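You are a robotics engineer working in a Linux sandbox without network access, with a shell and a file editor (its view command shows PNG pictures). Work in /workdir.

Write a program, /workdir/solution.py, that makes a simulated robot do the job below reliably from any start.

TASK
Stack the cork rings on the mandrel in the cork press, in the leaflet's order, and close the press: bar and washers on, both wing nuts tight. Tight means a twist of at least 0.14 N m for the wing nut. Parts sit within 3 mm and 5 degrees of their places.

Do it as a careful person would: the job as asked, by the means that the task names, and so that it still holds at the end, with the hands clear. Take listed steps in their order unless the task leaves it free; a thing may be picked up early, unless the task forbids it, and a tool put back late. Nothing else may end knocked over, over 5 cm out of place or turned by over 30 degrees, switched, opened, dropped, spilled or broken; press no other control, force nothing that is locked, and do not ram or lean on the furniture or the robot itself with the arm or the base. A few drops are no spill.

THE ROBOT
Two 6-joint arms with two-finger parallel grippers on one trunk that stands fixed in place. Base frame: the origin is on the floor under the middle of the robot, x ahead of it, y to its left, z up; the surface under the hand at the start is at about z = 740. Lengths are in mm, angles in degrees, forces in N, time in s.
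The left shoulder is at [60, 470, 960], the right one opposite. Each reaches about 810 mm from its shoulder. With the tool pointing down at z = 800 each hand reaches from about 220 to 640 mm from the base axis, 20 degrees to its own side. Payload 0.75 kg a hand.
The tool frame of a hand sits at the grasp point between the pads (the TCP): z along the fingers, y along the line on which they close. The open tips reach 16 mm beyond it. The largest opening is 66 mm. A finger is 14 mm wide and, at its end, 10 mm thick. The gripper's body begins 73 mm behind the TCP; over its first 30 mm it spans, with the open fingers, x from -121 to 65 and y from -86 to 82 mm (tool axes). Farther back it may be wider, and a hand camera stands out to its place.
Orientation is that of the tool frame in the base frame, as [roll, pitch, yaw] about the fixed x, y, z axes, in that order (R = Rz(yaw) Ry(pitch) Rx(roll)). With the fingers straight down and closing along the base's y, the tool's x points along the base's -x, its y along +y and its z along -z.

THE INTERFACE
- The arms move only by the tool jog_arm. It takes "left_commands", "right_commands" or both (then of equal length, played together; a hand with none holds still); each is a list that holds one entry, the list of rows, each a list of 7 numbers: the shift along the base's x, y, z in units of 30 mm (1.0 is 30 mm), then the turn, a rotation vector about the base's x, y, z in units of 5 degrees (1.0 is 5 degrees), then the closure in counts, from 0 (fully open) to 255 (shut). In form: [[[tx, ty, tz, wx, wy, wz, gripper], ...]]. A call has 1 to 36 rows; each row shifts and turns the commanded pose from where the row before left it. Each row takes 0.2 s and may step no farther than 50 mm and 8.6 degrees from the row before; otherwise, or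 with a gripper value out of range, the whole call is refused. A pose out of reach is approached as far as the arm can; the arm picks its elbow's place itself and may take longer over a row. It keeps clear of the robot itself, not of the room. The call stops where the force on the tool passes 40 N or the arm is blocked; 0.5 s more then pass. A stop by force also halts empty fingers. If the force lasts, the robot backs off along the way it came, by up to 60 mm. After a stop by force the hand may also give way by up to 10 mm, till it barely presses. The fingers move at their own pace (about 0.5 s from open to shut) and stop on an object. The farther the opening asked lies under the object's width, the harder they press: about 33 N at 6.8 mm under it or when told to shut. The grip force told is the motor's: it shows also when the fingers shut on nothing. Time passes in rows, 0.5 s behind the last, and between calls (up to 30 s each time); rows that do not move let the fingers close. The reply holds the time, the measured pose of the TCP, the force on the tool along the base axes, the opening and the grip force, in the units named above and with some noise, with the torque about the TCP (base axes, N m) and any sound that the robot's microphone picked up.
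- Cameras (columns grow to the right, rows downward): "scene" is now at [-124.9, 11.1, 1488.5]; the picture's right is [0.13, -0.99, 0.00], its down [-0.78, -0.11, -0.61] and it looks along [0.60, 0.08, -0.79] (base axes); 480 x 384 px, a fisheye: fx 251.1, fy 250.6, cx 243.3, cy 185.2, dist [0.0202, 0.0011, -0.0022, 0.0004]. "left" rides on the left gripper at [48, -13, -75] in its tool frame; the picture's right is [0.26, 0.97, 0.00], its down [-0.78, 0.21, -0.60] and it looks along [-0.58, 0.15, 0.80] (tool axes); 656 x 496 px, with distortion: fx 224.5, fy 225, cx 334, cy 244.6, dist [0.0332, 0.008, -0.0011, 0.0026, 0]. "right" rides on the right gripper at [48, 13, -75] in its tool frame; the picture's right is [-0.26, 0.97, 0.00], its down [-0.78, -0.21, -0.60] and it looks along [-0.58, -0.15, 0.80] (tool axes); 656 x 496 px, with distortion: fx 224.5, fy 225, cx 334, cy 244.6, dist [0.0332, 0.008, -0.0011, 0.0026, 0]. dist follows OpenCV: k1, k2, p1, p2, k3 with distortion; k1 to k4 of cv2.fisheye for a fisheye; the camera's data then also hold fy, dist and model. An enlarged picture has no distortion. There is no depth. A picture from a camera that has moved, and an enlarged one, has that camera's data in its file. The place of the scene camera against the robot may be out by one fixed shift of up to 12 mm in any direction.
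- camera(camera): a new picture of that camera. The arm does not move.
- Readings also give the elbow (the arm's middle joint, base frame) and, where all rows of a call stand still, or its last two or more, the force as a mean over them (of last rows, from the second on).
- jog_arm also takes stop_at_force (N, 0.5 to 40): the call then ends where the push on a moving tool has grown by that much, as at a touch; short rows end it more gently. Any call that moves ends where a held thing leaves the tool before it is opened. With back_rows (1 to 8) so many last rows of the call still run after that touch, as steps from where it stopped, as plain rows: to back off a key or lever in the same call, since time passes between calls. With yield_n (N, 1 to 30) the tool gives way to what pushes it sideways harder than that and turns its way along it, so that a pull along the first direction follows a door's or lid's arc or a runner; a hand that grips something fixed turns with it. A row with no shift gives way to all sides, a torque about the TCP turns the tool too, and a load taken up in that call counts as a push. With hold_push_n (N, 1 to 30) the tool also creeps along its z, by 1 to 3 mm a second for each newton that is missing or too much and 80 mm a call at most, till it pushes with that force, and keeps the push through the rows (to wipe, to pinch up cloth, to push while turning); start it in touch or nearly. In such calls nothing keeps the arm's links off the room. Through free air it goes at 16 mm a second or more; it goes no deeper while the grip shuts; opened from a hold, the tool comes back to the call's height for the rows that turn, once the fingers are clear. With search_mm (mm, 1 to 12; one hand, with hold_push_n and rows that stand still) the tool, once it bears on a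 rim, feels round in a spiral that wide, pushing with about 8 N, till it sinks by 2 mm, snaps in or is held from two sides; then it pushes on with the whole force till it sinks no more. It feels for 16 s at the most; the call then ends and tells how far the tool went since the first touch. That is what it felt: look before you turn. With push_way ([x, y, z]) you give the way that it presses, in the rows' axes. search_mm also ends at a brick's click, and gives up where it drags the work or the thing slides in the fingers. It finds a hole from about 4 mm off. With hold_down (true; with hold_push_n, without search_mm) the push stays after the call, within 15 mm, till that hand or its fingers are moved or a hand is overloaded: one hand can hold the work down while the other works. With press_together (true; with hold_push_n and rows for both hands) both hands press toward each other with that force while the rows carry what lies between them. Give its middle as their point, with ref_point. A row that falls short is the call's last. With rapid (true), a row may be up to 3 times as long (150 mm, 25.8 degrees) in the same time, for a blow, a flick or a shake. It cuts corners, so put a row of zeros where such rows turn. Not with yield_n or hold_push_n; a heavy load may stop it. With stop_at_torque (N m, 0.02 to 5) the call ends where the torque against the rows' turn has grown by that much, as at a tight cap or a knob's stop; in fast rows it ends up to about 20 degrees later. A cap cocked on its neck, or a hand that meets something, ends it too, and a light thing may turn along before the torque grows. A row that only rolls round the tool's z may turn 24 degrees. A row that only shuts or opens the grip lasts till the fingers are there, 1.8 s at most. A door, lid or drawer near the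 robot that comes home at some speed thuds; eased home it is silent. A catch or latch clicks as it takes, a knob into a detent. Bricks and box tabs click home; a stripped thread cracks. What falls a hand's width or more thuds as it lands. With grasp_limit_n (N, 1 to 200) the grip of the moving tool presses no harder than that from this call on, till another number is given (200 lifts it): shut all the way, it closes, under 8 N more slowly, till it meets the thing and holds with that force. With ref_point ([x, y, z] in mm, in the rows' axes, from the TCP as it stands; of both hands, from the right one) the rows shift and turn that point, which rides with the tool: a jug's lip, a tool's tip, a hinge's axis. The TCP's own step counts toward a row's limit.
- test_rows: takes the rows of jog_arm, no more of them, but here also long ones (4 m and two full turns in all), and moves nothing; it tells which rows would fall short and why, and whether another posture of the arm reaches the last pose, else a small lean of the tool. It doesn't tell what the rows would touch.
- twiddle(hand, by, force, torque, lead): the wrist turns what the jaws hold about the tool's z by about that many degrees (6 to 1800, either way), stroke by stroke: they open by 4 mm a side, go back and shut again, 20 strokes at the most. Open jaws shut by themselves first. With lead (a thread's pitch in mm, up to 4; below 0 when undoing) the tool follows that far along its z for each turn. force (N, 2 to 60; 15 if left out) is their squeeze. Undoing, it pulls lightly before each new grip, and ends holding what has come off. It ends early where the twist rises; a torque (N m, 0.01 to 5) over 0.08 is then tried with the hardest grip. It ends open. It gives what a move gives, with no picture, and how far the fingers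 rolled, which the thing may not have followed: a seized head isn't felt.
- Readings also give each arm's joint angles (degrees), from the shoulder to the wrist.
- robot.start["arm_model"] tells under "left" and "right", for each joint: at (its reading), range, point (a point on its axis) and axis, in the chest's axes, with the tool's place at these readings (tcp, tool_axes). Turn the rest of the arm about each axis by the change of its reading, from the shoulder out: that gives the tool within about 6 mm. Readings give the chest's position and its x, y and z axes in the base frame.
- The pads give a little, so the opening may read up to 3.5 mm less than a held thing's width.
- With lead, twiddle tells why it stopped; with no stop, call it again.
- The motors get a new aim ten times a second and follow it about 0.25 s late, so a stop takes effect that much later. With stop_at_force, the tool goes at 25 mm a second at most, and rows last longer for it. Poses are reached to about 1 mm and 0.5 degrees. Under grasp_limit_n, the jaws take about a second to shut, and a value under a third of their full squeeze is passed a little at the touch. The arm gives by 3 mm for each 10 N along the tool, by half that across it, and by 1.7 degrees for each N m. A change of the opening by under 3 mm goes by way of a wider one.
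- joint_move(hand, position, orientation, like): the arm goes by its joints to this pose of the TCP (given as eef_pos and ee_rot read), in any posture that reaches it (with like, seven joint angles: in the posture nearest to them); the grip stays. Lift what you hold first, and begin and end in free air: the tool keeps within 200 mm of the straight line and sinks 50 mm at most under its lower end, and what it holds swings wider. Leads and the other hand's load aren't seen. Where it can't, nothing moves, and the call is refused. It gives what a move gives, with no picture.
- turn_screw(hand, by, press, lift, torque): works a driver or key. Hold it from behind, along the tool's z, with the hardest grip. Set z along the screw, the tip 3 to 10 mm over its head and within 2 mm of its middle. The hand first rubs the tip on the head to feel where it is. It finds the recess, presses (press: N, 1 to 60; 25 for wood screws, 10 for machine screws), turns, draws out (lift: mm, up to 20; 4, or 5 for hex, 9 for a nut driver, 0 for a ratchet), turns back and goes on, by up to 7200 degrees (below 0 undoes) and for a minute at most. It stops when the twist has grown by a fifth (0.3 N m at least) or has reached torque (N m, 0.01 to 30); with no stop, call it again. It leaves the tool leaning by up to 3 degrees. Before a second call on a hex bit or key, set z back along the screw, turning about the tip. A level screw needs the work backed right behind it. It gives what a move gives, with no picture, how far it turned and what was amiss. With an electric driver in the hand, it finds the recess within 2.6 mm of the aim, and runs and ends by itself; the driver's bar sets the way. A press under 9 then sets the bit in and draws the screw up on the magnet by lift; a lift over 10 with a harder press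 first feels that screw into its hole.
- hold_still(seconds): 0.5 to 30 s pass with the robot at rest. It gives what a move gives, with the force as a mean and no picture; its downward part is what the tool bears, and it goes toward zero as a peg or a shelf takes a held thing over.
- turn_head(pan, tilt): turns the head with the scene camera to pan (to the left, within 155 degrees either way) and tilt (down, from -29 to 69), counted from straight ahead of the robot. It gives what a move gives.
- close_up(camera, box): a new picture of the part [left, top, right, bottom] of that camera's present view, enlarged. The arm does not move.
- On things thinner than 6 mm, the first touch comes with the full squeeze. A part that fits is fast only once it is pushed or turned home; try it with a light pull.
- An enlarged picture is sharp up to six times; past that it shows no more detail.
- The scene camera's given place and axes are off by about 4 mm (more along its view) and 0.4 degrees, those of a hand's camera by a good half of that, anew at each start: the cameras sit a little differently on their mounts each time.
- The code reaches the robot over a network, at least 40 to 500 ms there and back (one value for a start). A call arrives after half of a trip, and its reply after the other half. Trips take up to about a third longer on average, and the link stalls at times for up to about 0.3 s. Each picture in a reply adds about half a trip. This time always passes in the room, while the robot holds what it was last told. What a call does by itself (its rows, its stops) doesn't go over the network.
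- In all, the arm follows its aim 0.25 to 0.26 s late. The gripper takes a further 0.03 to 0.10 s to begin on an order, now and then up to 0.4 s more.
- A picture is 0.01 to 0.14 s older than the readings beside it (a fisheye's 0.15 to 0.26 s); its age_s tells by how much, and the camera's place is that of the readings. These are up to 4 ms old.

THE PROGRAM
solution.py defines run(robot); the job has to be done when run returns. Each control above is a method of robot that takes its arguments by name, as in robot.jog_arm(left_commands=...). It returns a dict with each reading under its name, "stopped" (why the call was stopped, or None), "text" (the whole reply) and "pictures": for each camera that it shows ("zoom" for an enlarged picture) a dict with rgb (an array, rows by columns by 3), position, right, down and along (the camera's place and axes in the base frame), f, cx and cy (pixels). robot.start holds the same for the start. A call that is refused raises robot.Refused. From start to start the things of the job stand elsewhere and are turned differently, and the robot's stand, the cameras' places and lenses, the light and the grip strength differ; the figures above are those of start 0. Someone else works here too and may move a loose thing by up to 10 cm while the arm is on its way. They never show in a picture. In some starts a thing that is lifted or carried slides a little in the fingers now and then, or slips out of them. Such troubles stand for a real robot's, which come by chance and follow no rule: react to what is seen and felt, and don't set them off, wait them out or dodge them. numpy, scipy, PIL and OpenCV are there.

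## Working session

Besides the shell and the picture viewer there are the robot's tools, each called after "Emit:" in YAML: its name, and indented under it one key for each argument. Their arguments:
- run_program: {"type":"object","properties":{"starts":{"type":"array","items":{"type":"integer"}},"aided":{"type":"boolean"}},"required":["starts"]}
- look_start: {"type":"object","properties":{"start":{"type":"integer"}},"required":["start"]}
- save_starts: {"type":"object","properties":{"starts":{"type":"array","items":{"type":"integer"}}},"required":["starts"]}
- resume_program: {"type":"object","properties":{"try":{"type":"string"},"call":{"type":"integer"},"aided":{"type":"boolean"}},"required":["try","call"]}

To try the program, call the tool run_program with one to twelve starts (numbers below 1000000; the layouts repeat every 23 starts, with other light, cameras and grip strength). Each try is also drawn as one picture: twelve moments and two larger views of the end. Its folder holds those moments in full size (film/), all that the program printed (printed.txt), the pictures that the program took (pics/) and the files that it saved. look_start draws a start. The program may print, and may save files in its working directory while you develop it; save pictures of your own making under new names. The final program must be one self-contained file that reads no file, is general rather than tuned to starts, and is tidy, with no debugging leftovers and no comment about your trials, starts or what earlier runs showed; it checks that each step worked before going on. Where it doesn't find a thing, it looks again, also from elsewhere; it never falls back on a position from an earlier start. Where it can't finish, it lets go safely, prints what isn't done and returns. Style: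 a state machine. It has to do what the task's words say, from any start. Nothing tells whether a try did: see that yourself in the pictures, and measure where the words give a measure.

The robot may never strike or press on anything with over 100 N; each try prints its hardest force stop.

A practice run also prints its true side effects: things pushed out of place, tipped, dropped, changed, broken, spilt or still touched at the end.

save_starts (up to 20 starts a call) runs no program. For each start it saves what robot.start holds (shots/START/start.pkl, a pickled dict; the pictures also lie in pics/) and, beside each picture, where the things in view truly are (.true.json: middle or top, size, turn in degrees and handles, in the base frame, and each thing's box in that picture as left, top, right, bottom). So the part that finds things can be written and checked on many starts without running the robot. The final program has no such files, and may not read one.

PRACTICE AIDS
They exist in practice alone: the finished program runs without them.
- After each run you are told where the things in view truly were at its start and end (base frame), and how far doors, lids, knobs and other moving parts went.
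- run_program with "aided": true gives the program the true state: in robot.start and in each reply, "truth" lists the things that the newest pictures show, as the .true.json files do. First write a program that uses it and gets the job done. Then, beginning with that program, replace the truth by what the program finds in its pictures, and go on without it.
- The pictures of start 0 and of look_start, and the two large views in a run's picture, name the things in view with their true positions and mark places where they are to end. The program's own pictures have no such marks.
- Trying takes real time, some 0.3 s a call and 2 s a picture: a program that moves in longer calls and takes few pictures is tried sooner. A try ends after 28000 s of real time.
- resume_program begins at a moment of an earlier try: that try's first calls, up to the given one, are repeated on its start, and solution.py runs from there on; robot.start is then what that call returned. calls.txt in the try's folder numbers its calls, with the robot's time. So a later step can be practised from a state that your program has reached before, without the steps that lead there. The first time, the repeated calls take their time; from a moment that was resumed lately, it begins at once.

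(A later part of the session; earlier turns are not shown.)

```bash
cd /workdir; cat src/i_*.py; cat dev/hooks.py dev/mk.sh dev/x5.py dev/x6.py dev/x7.py dev/h5.py dev/lib.py
```

```text
# ---------------------------------------------------------------------------------------------
# The job.
# ---------------------------------------------------------------------------------------------

ORDER = ("mandrel", "burl", "burl", "red", "plain", "plain", "plain", "green", "plain", "plain", "plain",
         "red", "burl", "bar", "washer", "washer", "nut", "nut")
ROD_TOP = BLOCK_TOP - HOLE_DEPTH + HEIGHT["mandrel"]
# The tilts of the tool with which a part may be taken, and what each costs.
TILTS = {"mandrel": {25: 0.2, 35: 0, 43: 0, 55: 0.2, 70: 0.6}, "bar": {0: 0, 12: 0, 24: 0.1, 35: 0.5},
         "washer": {0: 0, 10: 0.1, 20: 0.5, 30: 1.2}, "nut": {0: 0, 10: 0.3, 20: 0.8, 30: 1.5},
         **dict.fromkeys(RINGS, {15: 0, 25: 0, 34: 0.1, 43: 0.4})}
ENTRY = {"mandrel": 7, "bar": 5, "washer": 3.5, "nut": 1, **dict.fromkeys(RINGS, 7)}


class Job:
    def __init__(self, robot):
        self.robot = robot
        self.arms = {side: Arm(robot, side) for side in SIDES}
        self.fixtures, self.placed, self.loose = [], [], []
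        self.arm = self.part = self.grasp = self.seat = None

    @property
    def things(self):
        return self.fixtures + self.placed + self.loose

    @property
    def press(self):
        return self.fixtures[0]

    @property
    def kind(self):
        return ORDER[len(self.placed)]

    def obstacles(self, but=None):
        return Obstacles(solids_of(self.things, but))

    @staticmethod
    def parking(arm):
        return frame([230, 440 * SIDES[arm.side], 1090], pointing(0, 0))

    def park(self, arm):
        return span(arm.pose[:3, 3], self.parking(arm)[:3, 3]) < 30 or arm.travel(self.parking(arm), self.obstacles())

    def plan_view(self):
        self.robot.turn_head(pan=0, tilt=48)
        return make_plan([View.of(self.robot.close_up(camera="scene", box=[u, v, u + 84, v + 84])["pictures"]["zoom"])
                          for v in (105, 182) for u in range(36, 345, 77)])

    def register(self, arm, landmarks=None):
        landmarks = landmarks or self.fixtures[:3] + [t for t in self.loose if t.kind in RINGS and t.tilt < 4]
        before = arm.pose
        view = arm.look()
        motion = arm.calibration.register(view, arm.q, landmarks, solids_of(self.things))
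        log('register', motion is not None, difference(arm.pose, before))
        return view, motion

    def seats(self):
        """Where the next part may go."""
        kind = self.kind
        level = BLOCK_TOP + sum(HEIGHT[thing.kind] for thing in self.placed if thing.kind in (*RINGS, "bar"))
        level += {"mandrel": -HOLE_DEPTH, "nut": HEIGHT["washer"]}.get(kind, 0)
        mouth = BLOCK_TOP if kind == "mandrel" else ROD_TOP if kind in RINGS else STUD_TOP
        turns = (0, 180) if kind == "bar" else tuple(range(0, 360, 10))
        seats = [Seat(self.press.pose @ frame([0, y, level + HEIGHT[kind] / 2]), mouth - level, turns)
                 for y in ((-STUD_Y, STUD_Y) if kind in ("washer", "nut") else (0,))]
        return [seat for seat in seats
                if not any(t.kind == kind and np.linalg.norm(t.place - seat.pose[:3, 3]) < 3 for t in self.placed)]

    def survey(self):
        for arm in self.arms.values():
            arm.swing_to(solve(arm.side, self.parking(arm)))
        survey = Survey(self.plan_view())
        self.fixtures = survey.fixtures()
        self.loose = survey.parts(self.fixtures, ORDER)
        return self.calibrate

    def calibrate(self):
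        x, y, _ = self.press.place
        for arm in self.arms.values():
            sign = SIDES[arm.side]
            for k, (dx, dy, z, azimuth, tilt, roll) in enumerate(((-170, 170, 1030, 0, 0, 0), (-120, 230, 1010, -55, 20, 10),
                                                   (-190, 60, 1010, 25, 15, -25), (-120, 200, 930, -20, 40, 0))):
                place = [max(x + dx, 280), sign * np.clip(sign * y + dy, 0, 450), z]
                arm.travel(frame(place, pointing(sign * azimuth, tilt) @ rot_z(sign * roll)), self.obstacles())
                if k == 0:
                    log('fingers', arm.find_fingers())
                self.register(arm)
            self.park(arm)
        return self.choose

    def servings(self, seats):
        """What it costs each arm to bring the next part to these seats with each tilt: (cost, (arm, tilt, seat))."""
        kind, obstacles, options = self.kind, self.obstacles(), []
        for arm in self.arms.values():
            for tilt, price in TILTS[kind].items():
                for seat in seats:
                    grip = pinch(kind, TURNS.get(kind, (0,))[0], tilt)
                    options.append((price + plan_place(arm, kind, grip, seat, obstacles)[0], (arm, tilt, seat)))
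        return [option for option in options if option[0] < np.inf]

    def best_grasp(self, parts, servings):
        """The cheapest way to take one of the parts for one of the servings: (cost, (part, grasp, seat))."""
        grasps = {}

        def extra(option):
            part, (arm, tilt, _) = option
            cost, grasps[option] = plan_pick(arm, part, tilt, self.obstacles(part))
            return cost

        cost, option = cheapest([(cost + 0.3 * (serving[0] is not self.arm), (part, serving))
                                 for cost, serving in servings for part in parts], extra)
        log('grasp', self.kind, cost, option and (option[1][0].side, option[1][1], option[0].place, option[0].tilt))
        return cost, option and (option[0], grasps[option], option[1][2])

    def choose(self):
        parts = [part for part in self.loose if part.kind == self.kind]
        cost, choice = self.best_grasp(parts, self.servings(self.seats()))
        if choice is None:
            return None
        self.part, self.grasp, self.seat = choice
        self.arm = self.arms[self.grasp.side]
        return self.pick

    def pick(self):
        arm, part, grip = self.arm, self.part, self.grasp.grip
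        for other in self.arms.values():
            if other is not arm:
                self.park(other)
        arm.grip(self.grasp.opening)
        if not arm.travel(backed(part.pose @ grip, BACK_OFF), self.obstacles()):
            log('FAIL travel')
            return None
        self.register(arm)
        self.loose.remove(part)
        for reach in (12, 3):
            old, part = part, sight(arm, part, reach, solids_of(self.things))
            if part.score < SURE:
                log('FAIL sight')
                return None
            if part.kind not in TURNS:
                grip = frame(axes=rot_z(heading(part.pose[:3, :3].T @ old.pose[:3, 0]))) @ grip
            settled = arm.settle(part.pose @ grip, PAD, 1.2, 1.0)
            log('settle', settled, difference(arm.pose @ frame(PAD), part.pose @ grip @ frame(PAD)), arm.bearing)
        if part.kind == "washer":
            arm.sink(np.r_[-7 * UP, 0, 0, 0], PAD)
            log('pressed', difference(arm.pose @ frame(PAD), part.pose @ grip @ frame(PAD)), arm.bearing)
        pose = inverse(arm.pose) @ part.pose
        pose[1, 3] = 0
        arm.grip(0)
        arm.load = Thing(part.kind, pose)
        log('gripped', arm.opening, arm.squeeze)
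        arm.glide(shifted(arm.pose, (45 if part.kind == "mandrel" else 25) * UP), 6)
        if not arm.holding:
            log('FAIL grip', arm.opening)
            return None
        return self.fit

    def fit(self):
        arm, kind = self.arm, self.kind
        for attempt in range(4):
            grip = inverse(arm.load.pose)
            cost, turn = plan_place(arm, kind, grip, self.seat, self.obstacles())
            log('place', cost, turn)
            hover = self.seat.at(self.seat.depth + HOVER, turn) @ grip
            if kind == "bar":
                hover = hover @ frame([0, 35 * SIDES[arm.side], 0])
            if attempt:
                arm.glide(shifted(arm.pose, 20 * UP), 6)
            if not (arm.glide(hover) if attempt else arm.travel(hover, self.obstacles())):
                log('FAIL travel')
                return None
            view, motion = self.register(arm, [self.press])
            seat = self.seat if motion is None else self.seat.moved(motion)
            mouth = underside(Thing(kind, seat.at(seat.depth)))
            if kind != "bar":
                shot(view, [Thing("press", motion @ self.press.pose)] if motion is not None else [], 'wide') if kind not in RINGS else 0
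                view = arm.look([mouth, underside(arm.held)], EXTENT[kind] + 4)
            inspect(arm, view)
            target = find_rod(view, mouth) if kind in RINGS else find_hole(view, mouth) if kind == "mandrel" else None
            view.blinds = view.blinds[:2]
            shot(view, [Thing("press", motion @ self.press.pose) if motion is not None else None, arm.held, target], 'hover')
            if target and target.score > 0.3:
                log('mouth', target.score, target.place - mouth)
                mouth = target.place
            if enter(arm, mouth, seat.at(0, turn)[:3, :3], ENTRY[kind]):
                break
            log('MISS', kind)
            if kind == "mandrel":
                learn_from_touch(arm, mouth)
            else:
                shot(arm.look([mouth], 25), [arm.held], 'miss')
        else:
            return None
        grip = inverse(arm.load.pose)
        height = descent(arm.side, kind, grip, self.seat, turn, self.obstacles())[1]
        arm.glide(seat.at(height, turn) @ grip, 8, touch=True)
        log('down', height, arm.held.place - seat.pose[:3, 3], arm.bearing)
        for _ in range(3):
            offset = arm.held.place - seat.at(height)[:3, 3]
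            if offset[2] > 1.5 and height == 0 and arm.bearing < 7 or span(offset, UP) > 1.2 and kind in RINGS:
                arm.sink(np.r_[-offset - 2 * UP * (height == 0), 0, 0, 0], underside(arm.load))
                log('home', arm.held.place - seat.pose[:3, 3], arm.bearing)
        arm.grip(WIDTH[kind] + 10)
        arm.load = None
        self.placed.append(Thing(kind, self.seat.at(0, turn)))
        if kind in RINGS:
            arm.glide(shifted(arm.pose, 45 * unit(arm.pose[:3, 2] * [-1, -1, 0]) + 20 * UP), 12)
        else:
            arm.glide(backed(arm.pose, 70 if kind == "mandrel" else 35), 12)
        part = Thing(kind, seat.at(0, turn))
        view = arm.look([underside(part) + (seat.depth if kind == "mandrel" else 0) * UP], EXTENT[kind] + 15)
        found = best_match(view, kind, [part.pose], 5, [2, 2, 2, 2, 2, 3], solids_of(self.fixtures + self.placed[:-1]))[1]
        log('PLACED', kind, len(self.placed), found.score, difference(found.pose, part.pose))
        shot(view, [found], 'after')
        return self.choose


# ===== dev hooks =====
import pickle, os, time, resource, glob, traceback
np.set_printoptions(precision=2, suppress=True, linewidth=220)
T0 = time.time()
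class Counter:
    def __init__(self, robot, n=0): self._r, self.n, self.t, self.last = robot, n, 0, None
    def __getattr__(self, name):
        f = getattr(self._r, name)
        if name in ('start', 'Refused'): return f
        def call(**kw):
            self.n += 1; r = f(**kw); self.t = r.get('t', self.t); self.last = r
            extra = {k: v for k, v in r.items() if k not in ('t', 'text', 'pictures', 'truth') and not k.startswith(('left', 'right', 'chest', 'head')) and 'times;' not in k and v is not None}
            extra.update({l: '' for l in r['text'].splitlines() if l.split(':')[0] not in r and not l.startswith(('picture', 'Picture'))} if not r.get('pictures') else {})
            if extra: log('   !', name, str(extra)[:300])
            if CUR.get('trace') and name == 'jog_arm':
                s = CUR['trace']; rows = np.array(kw[s + '_commands'][0]) if s + '_commands' in kw else np.zeros((1, 7))
                log('      >', len(rows), rows.sum(0)[:6] * [30, 30, 30, 5, 5, 5], '->', np.array(r[s + '_eef_pos']), np.array(r[s + '_joint angles'])[[0, 1, 3, 4, 5, 6]])
            return r
        return call
CUR = {}
def log(*a):
    r = CUR.get('robot')
    with open('log.txt', 'a') as f: print(f'[{r.n if r else 0} {r.t if r else 0:.0f}s]', *[round(float(x), 2) if isinstance(x, (float, np.floating)) else x for x in a], file=f)
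def save(job, tag):
    class P(pickle.Pickler):
        def persistent_id(self, o):
            if o is job.robot: return 'robot'
            if isinstance(o, type) and globals().get(o.__name__) is o: return o.__name__
            if isinstance(o, np.ndarray) and o.ndim == 3 and o.dtype == np.uint8: return 'img%d,%d' % o.shape[:2]
    os.makedirs('ck', exist_ok=True)
    with open(f'ck/{job.robot.n:04d}_{tag}.pkl', 'wb') as f: P(f).dump(job)
    log('== checkpoint', tag)
def load(robot, path):
    path = sorted(glob.glob('/workdir/runs/' + path))[-1]
    c = CUR['robot'] = Counter(robot, int(os.path.basename(path)[:4]))
    class U(pickle.Unpickler):
        def persistent_load(self, k): return c if k == 'robot' else np.zeros((*eval(k[3:]), 3), np.uint8) if k.startswith('img') else globals()[k]
    job = U(open(path, 'rb')).load()
    for a in job.arms.values():
        if f'{a.side}_opening' in robot.start: a.read(robot.start)
        if not hasattr(a, 'aim'): a.aim = forward(a.side, a.q + a.slack)
    return job
def shot(view, things, tag, gamma=0.8):
    im = (255 * (view.rgb / 255.) ** gamma).astype(np.uint8)
    for i, t in enumerate(things):
        if t is None: continue
        for u in view.outline(t.shape, t.pose, solids_of([x for x in things if x is not None], t))[1]: cv2.circle(im, tuple(np.round(u * 8).astype(int)), 6, ((0,255,255),(255,0,255),(0,255,0))[i % 3], -1, cv2.LINE_AA, 3)
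    os.makedirs('ov', exist_ok=True); cv2.imwrite(f'ov/{CUR["robot"].n:04d}_{tag.replace(" ", "")}.jpg', im[..., ::-1])
def record(arm, start, postures, lead, touch):
    with open('leads.txt', 'a') as f: print(CUR['robot'].n, SIDES[arm.side], int(touch), *np.round(np.r_[start, postures[-1], arm.q, lead, wrap(solve(arm.side, arm.aim) - arm.q), arm.calibration.weight_torques(arm.q), arm.bearing], 2), file=f)
#!/bin/bash
# usage: mk.sh main.py
cat /workdir/src/[a-y]_*.py "$@" > /workdir/solution.py; python3 -m py_compile /workdir/solution.py && wc -l /workdir/solution.py
def run(robot):
    robot = CUR['robot'] = Counter(robot); job = Job(robot); state = job.survey
    try:
        while state and len(job.placed) < 16:
            state = state()
            if state == job.choose: save(job, 'choose')
    except Exception: log(traceback.format_exc())
    log('END', len(job.placed), 'real', time.time() - T0, 'cpu', time.process_time())
def fresh(robot, path):
    job = load(robot, path)
    job.arm = job.part = job.grasp = job.seat = None
    job.fixtures = [Thing(t.kind, t.pose, t.score) for t in job.fixtures]
    job.loose = [Thing(t.kind, t.pose, t.score) for t in job.loose]
    return job
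def fake(job, n):
    while len(job.placed) < n:
        job.placed.append(Thing(job.kind, job.seats()[0].pose))
def seen(job, arm, pose, tag):
    view = arm.look([pose[:3, 3]], 30)
    g = [pose @ frame(axes=rot_z(a)) for a in range(0, 180, 15)]
    found = best_match(view, 'nut', g, 5, [2, 2, 2, 3, 3, 8], ())[1]
    log(tag, 'nut', found.score, found.place - job.press.place, 'tilt', found.tilt, 'yaw', heading(found.pose[:3, 0]))
    shot(view, [found], tag); return found
def run(robot):
    job = fresh(robot, '013_start1/ck/0044*'); robot = job.robot
    try:
        fake(job, 16)
        job.choose(); job.placed_keep = job.placed; 
        job.pick()
        arm, kind = job.arm, 'nut'
        grip = inverse(arm.load.pose)
        cost, turn = plan_place(arm, kind, grip, job.seat, job.obstacles())
        arm.travel(job.seat.at(job.seat.depth + HOVER, turn) @ grip, job.obstacles())
        job.placed = []
        view, motion = job.register(arm, [job.press])
        seat = job.seat.moved(motion)
        shot(view, [Thing("press", motion @ job.press.pose)], 'wide')
        mouth = underside(Thing(kind, seat.at(seat.depth)))
        view = arm.look([mouth, underside(arm.held)], EXTENT[kind] + 4)
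        inspect(arm, view)
        shot(view, [Thing("press", motion @ job.press.pose), arm.held], 'hover')
        log('enter', enter(arm, mouth, seat.at(0, turn)[:3, :3], 3))
        view = arm.look([mouth], 30); inspect(arm, view); shot(view, [Thing("press", motion @ job.press.pose), arm.held], 'entered')
        log('at', underside(arm.held) - mouth, arm.held.tilt)
        save(job, 'entered')
        for k in range(3):
            c = frame(arm.held.place)
            ok = arm.glide(c @ frame(-0.1 * UP, rot_z(-20)) @ inverse(c) @ arm.pose, 8, touch=True)
            log('turned', ok, underside(arm.held) - mouth, arm.held.tilt, arm.bearing, arm.force, arm.torque, arm.opening)
        view = arm.look([mouth], 30); inspect(arm, view); shot(view, [arm.held], 'turned')
        pose = arm.held.pose
        arm.grip(30); arm.load = None
        seen(job, arm, pose, 'released')
        arm.glide(backed(arm.pose, 25))
        seen(job, arm, pose, 'backed')
        save(job, 'released')
    except Exception: log(traceback.format_exc())
def seen(job, arm, pose, tag):
    view = arm.look([pose[:3, 3]], 30)
    g = [pose @ frame(axes=rot_z(a)) for a in range(0, 180, 10)]
    found = best_match(view, 'nut', g, 5, [2, 2, 2, 3, 3, 8], (), 6)[1]
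    log(tag, 'nut', found.score, found.place - job.press.place, 'tilt', found.tilt, 'yaw', wrap(heading(found.pose[:3, 0]), 180))
    shot(view, [found], tag); return found
def run(robot):
    job = load(robot, '022_start1/ck/0075*'); robot = job.robot; arm = job.arms['right']
    try:
        arm.grip(48)
        nut = seen(job, arm, job.press.pose @ frame([0, -58, 190.5]), 'start')
        q = arm.q; arm.anchor(); log('anchor', arm.q - q)
        for tilt, strokes in ((8, 4), (22, 6)):
            axes = pointing(heading(nut.place - shoulder(arm.side)), tilt)
            a = wrap(heading(axes.T @ nut.pose[:3, 0]) + 75, 180) - 75
            pose = frame(nut.place + 2.5 * UP, axes @ rot_z(a)) @ frame(-TIP * UP)
            log('stance', arm.calibration.joints(pose))
            if tilt > 8: arm.glide(backed(arm.pose, 20))
            arm.swing_to(arm.calibration.joints(backed(pose, 20)))
            log('settle', arm.settle(pose, [0, 0, TIP], 0.8, 1.2))
            for k in range(strokes):
                arm.grip(20)
                ok = arm.roll(115 - arm.q[5], stop_at_torque=0.15)
                log('stroke', ok, arm.q, 'tip', apply(arm.pose, [0, 0, TIP]) - nut.place, 'F', arm.force, 'Tz', arm.torque @ arm.pose[:3, 2], arm.opening, 'lag', wrap(solve(arm.side, arm.aim) - arm.q)[5])
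                if k == 1: seen(job, arm, nut.pose, 'fork')
                arm.grip(46)
                ok = arm.roll(-85 - arm.q[5], stop_at_torque=0.15)
                log('back', ok, arm.q, 'tip', apply(arm.pose, [0, 0, TIP]) - nut.place, 'F', arm.force, 'Tz', arm.torque @ arm.pose[:3, 2], 'lag', wrap(solve(arm.side, arm.aim) - arm.q)[5])
                nut = seen(job, arm, nut.pose, 'stroke')
        save(job, 'turned')
    except Exception: log(traceback.format_exc())
from lib import *
from multiprocessing import Pool
import lib
lib.log=lambda *a:None
class FakeArm(Arm):
    def __init__(s,side):
        s.side=side; s.calibration=Calibration(side,np.eye(4)); s.load=None; s.opening=40; s.q=solve(side,Job.parking(s))
def mkjob(s):
    W=[Thing(*x) for x in pickle.load(open(f'/tmp/world{s}.pkl','rb'))]
    j=Job.__new__(Job); j.arms={k:FakeArm(k) for k in SIDES}; j.fixtures=[t for t in W if t.kind in FIXTURES]; j.loose=[t for t in W if t.kind not in FIXTURES]; j.placed=[]; j.arm=None; return j
def one(s):
    j=mkjob(s); out=f'{s} {j.press.place[:2].round()} '; t=time.process_time()
    while len(j.placed)<18:
        parts=[p for p in j.loose if p.kind==j.kind]; S=j.servings(j.seats()); c,ch=j.best_grasp(parts,S)
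        if ch is None: out+=f' {j.kind[:2]}:'+('RELAY' if S else 'NOSEAT'); seat=j.seats()[0] if not S else min(S,key=lambda x:x[0])[1][2]; parts and j.loose.remove(parts[0])
        else:
            p,g,seat=ch; j.arm=j.arms[g.side]; j.loose.remove(p); out+=f' {j.kind[:2]}:{g.side[0]}{180-angle_between(g.grip[:3,2],UP):.0f}'+(f'({c:.1f})' if c>2.5 else '')
        j.placed.append(Thing(j.kind,seat.pose))
    return out+f' {time.process_time()-t:.0f}s'
if __name__=='__main__':
    with Pool(2) as p:
        for t in p.imap(one,[int(a) for a in sys.argv[1:]] or range(23)): print(t,flush=True)
import glob, pickle, sys, time, json
for _f in sorted(glob.glob('/workdir/src/[a-y]_*.py')):
    exec(compile(open(_f).read(), _f, 'exec'), globals())
from util import montage, lastrun
np.set_printoptions(precision=2, suppress=True, linewidth=200)
def overlay(view, pts, box=None, k=2, cols=((0,255,255),(255,0,255),(0,255,0),(255,255,0)), gamma=1.0):
    im = view.rgb
    if box is None: box = (0, 0, im.shape[1], im.shape[0])
    box = [int(b) for b in box]
    M = np.float32([[k,0,-box[0]*k+(k-1)/2],[0,k,-box[1]*k+(k-1)/2]])
    im = cv2.warpAffine(im, M, (int((box[2]-box[0])*k), int((box[3]-box[1])*k)), flags=cv2.INTER_CUBIC)
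    im = (255*(np.clip(im,0,255)/255.)**gamma).astype(np.uint8)
    for i, P in enumerate(pts):
        for u in (np.asarray(P).reshape(-1,2)-box[:2])*k+(k-1)/2:
            if np.abs(u).max()<1e4: cv2.circle(im, tuple(np.round(u*8).astype(int)), 6, cols[i%len(cols)], -1, cv2.LINE_AA, 3)
    return im
exec(open('/workdir/dev/hooks.py').read())
class _R: start={}
def ck(path): return load(_R(),path)
def pic(path):
    f=sorted(glob.glob('/workdir/runs/'+path+'*.json'))[-1]; j=json.load(open(f)); j['rgb']=cv2.imread(f[:-4]+'png')[...,::-1]; return View.of(j)
def log(*a): print(*a)
```

View /workdir/start0/pics/000_scene.png

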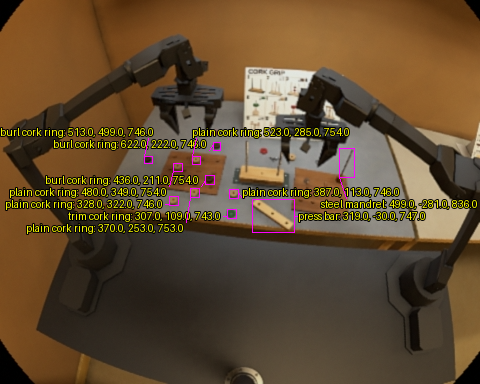

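```bash
cd /workdir; cat dev/c1.py dev/show.py dev/util.py; ls runs | tr '\n' ' '; ls /tmp/*.pkl | head -50 | tr '\n' ' '; df -h /workdir | tail -1; free -m
```

```text
from lib import *
from multiprocessing import Pool
cv2.setNumThreads(1)
WANT=['mandrel','bar']+['burl']*3+['plain']*6+['red']*2+['green']+['washer']*2+['nut']*2
def load(s):
    g=glob.glob(f'/workdir/runs/*_start{s}/survey.pkl')
    if g:
        d=pickle.load(open(sorted(g)[-1],'rb')); return make_plan([View.of(p) for p in d['tiles']]),d['truth']
    d=pickle.load(open(f'/workdir/runs/005_start{s}/out.pkl','rb'))
    return make_plan([View.of(r['pictures']['zoom']) for r in d[2:11]]), d[1]['truth']
def name(k): return {'red':'trim','green':'trim'}.get(k,k)
def one(s):
    t=time.process_time(); plan,truth=load(s); z0=plan.eye[2]; S=Survey(plan); F=S.fixtures(); t1=time.process_time()-t; P=S.parts(F,WANT); t=time.process_time()-t
    E=[]
    for th in P:
        c=[x for x in truth if name(th.kind) in x['name'] and span(x['centre'],th.place)<30]
        if c: x=min(c,key=lambda x:span(x['centre'],th.place)); E.append((th,np.r_[th.place+(5.2*th.pose[:3,2] if th.kind=='nut' else 0)-x['centre'],th.tilt-x['tilt']]))
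        else: E.append((th,None))
    G=[(th,e) for th,e in E if e is not None]; m=np.median([e for _,e in G],0); w=np.median([-(e-m)[0]/(th.place[1]-50) for th,e in G if abs(th.place[1]-50)>150])
    for th,e in G: e[0]+=w*(th.place[1]-50); e[1]-=w*(th.place[0]-480)
    m=np.median([e for _,e in G],0)
    txt=f'{s}: {t1:.0f}/{t:.0f}s dz{plan.eye[2]-z0:.1f} fix {np.round([f.score for f in F],2)} off {m[:3].round(1)} n={len(P)} '+' '.join(f'{k[0]}{min([p.score for p in P if p.kind==k],default=0):.2f}' for k in HEIGHT)
    for th,e in E:
        if e is None:
            if th.kind!='nut' or th.score<.5: txt+=f' | ?{th.kind} {th.place.round()} {th.score:.2f}'
        elif np.abs(e[:3]-m[:3]).max()>3.5 or abs(e[3])>6: txt+=f' | {th.kind} {(e-m).round()} {th.score:.2f}'
    miss=list(WANT); [miss.remove(p.kind) for p in P]
    if miss: txt+=f' MISSING {miss} '+str([(x['centre'],x['tilt']) for x in truth if not any(span(x['centre'],p.place)<20 for p in P)])
    im=overlay(plan,[np.concatenate([plan.outline(f.shape,f.pose)[1] for f in F[:3]]),np.concatenate([plan.outline(p.shape,p.pose)[1][::2] for p in P]),np.concatenate([plan.project(f.solids[0].corners) for f in F[3:]]+[np.zeros((1,2))])],(100,100,2500,1133),.7)
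    cv2.imwrite(f'../pics/plan{s}.jpg',im[...,::-1]); pickle.dump([(x.kind,x.pose) for x in F+P],open(f'/tmp/world{s}.pkl','wb'))
    return txt
if __name__=='__main__':
    L=[int(a) for a in sys.argv[1:]] or range(12)
    with Pool(2) as p:
        for t in p.imap(one,L): print(t)
import sys,glob,cv2,os
from util import *
# usage: show.py run_glob [pattern] [from] [to] [cols]
a=sys.argv[1:]; R=sorted(glob.glob('/workdir/runs/'+(a[0] if a else '*')))[-1]
F=[f for f in sorted(glob.glob(R+'/ov/*'+(a[1] if len(a)>1 else '')+'*')) if len(a)<3 or int(a[2])<=int(os.path.basename(f)[:4])<=int(a[3])]
cols=int(a[4]) if len(a)>4 else 3; w={2:656,3:560,4:440,5:360,6:300}[cols]
montage([cv2.imread(f)[...,::-1] for f in F],'/workdir/pics/a.jpg',cols,(w,int(w*.765)),labels=[os.path.basename(f)[:-4] for f in F]); print(R,len(F))
import numpy as np, cv2, glob, pickle
def montage(ims,path,cols=3,size=None,gamma=1.0,labels=None):
    out=[]
    h=size[1] if size else max(i.shape[0] for i in ims); w=size[0] if size else max(i.shape[1] for i in ims)
    for k,i in enumerate(ims):
        if i.ndim==2: i=np.dstack([i]*3)
        i=np.clip(i,0,255).astype(np.uint8)
        s=min(w/i.shape[1],h/i.shape[0])
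        if size: i=cv2.resize(i,(int(i.shape[1]*s),int(i.shape[0]*s)),interpolation=cv2.INTER_AREA if s<1 else cv2.INTER_CUBIC)
        c=np.zeros((h,w,3),np.uint8); c[:i.shape[0],:i.shape[1]]=(255*(i/255.)**gamma)
        if labels: cv2.putText(c,str(labels[k]),(3,13),0,0.45,(255,255,0),1,cv2.LINE_AA)
        out.append(c)
    while len(out)%cols: out.append(np.zeros((h,w,3),np.uint8))
    W=np.vstack([np.hstack(out[i:i+cols]) for i in range(0,len(out),cols)])
    cv2.imwrite(path,W[...,::-1])
def lastrun(k=-1): return sorted(glob.glob('/workdir/runs/*'))[k]
002_start1 004_start0 005_start0 005_start1 005_start10 005_start11 005_start2 005_start3 005_start4 005_start5 005_start6 005_start7 005_start8 005_start9 006_start0 007_start1 007_start18 007_start4 008_start1 009_start4 010_start11 010_start4 010_start9 011_start12 011_start13 011_start14 011_start15 012_start16 012_start17 012_start18 012_start19 012_start20 012_start21 012_start22 013_start1 014_start1 015_start1 016_start1 017_start1 018_start1 019_start1 020_start1 021_start1 022_start1 023_start1 024_start1 025_start1 026_start1 027_start1 /tmp/world0.pkl /tmp/world1.pkl /tmp/world10.pkl /tmp/world11.pkl /tmp/world12.pkl /tmp/world13.pkl /tmp/world14.pkl /tmp/world15.pkl /tmp/world16.pkl /tmp/world17.pkl /tmp/world18.pkl /tmp/world19.pkl /tmp/world2.pkl /tmp/world20.pkl /tmp/world21.pkl /tmp/world22.pkl /tmp/world3.pkl /tmp/world4.pkl /tmp/world5.pkl /tmp/world6.pkl /tmp/world7.pkl /tmp/world8.pkl /tmp/world9.pkl /dev/vda        252G  2.4G   79G   3% /
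               total        used        free      shared  buff/cache   available
Mem:            3987         281        3796          13          65        3705
Swap:              0           0           0
```

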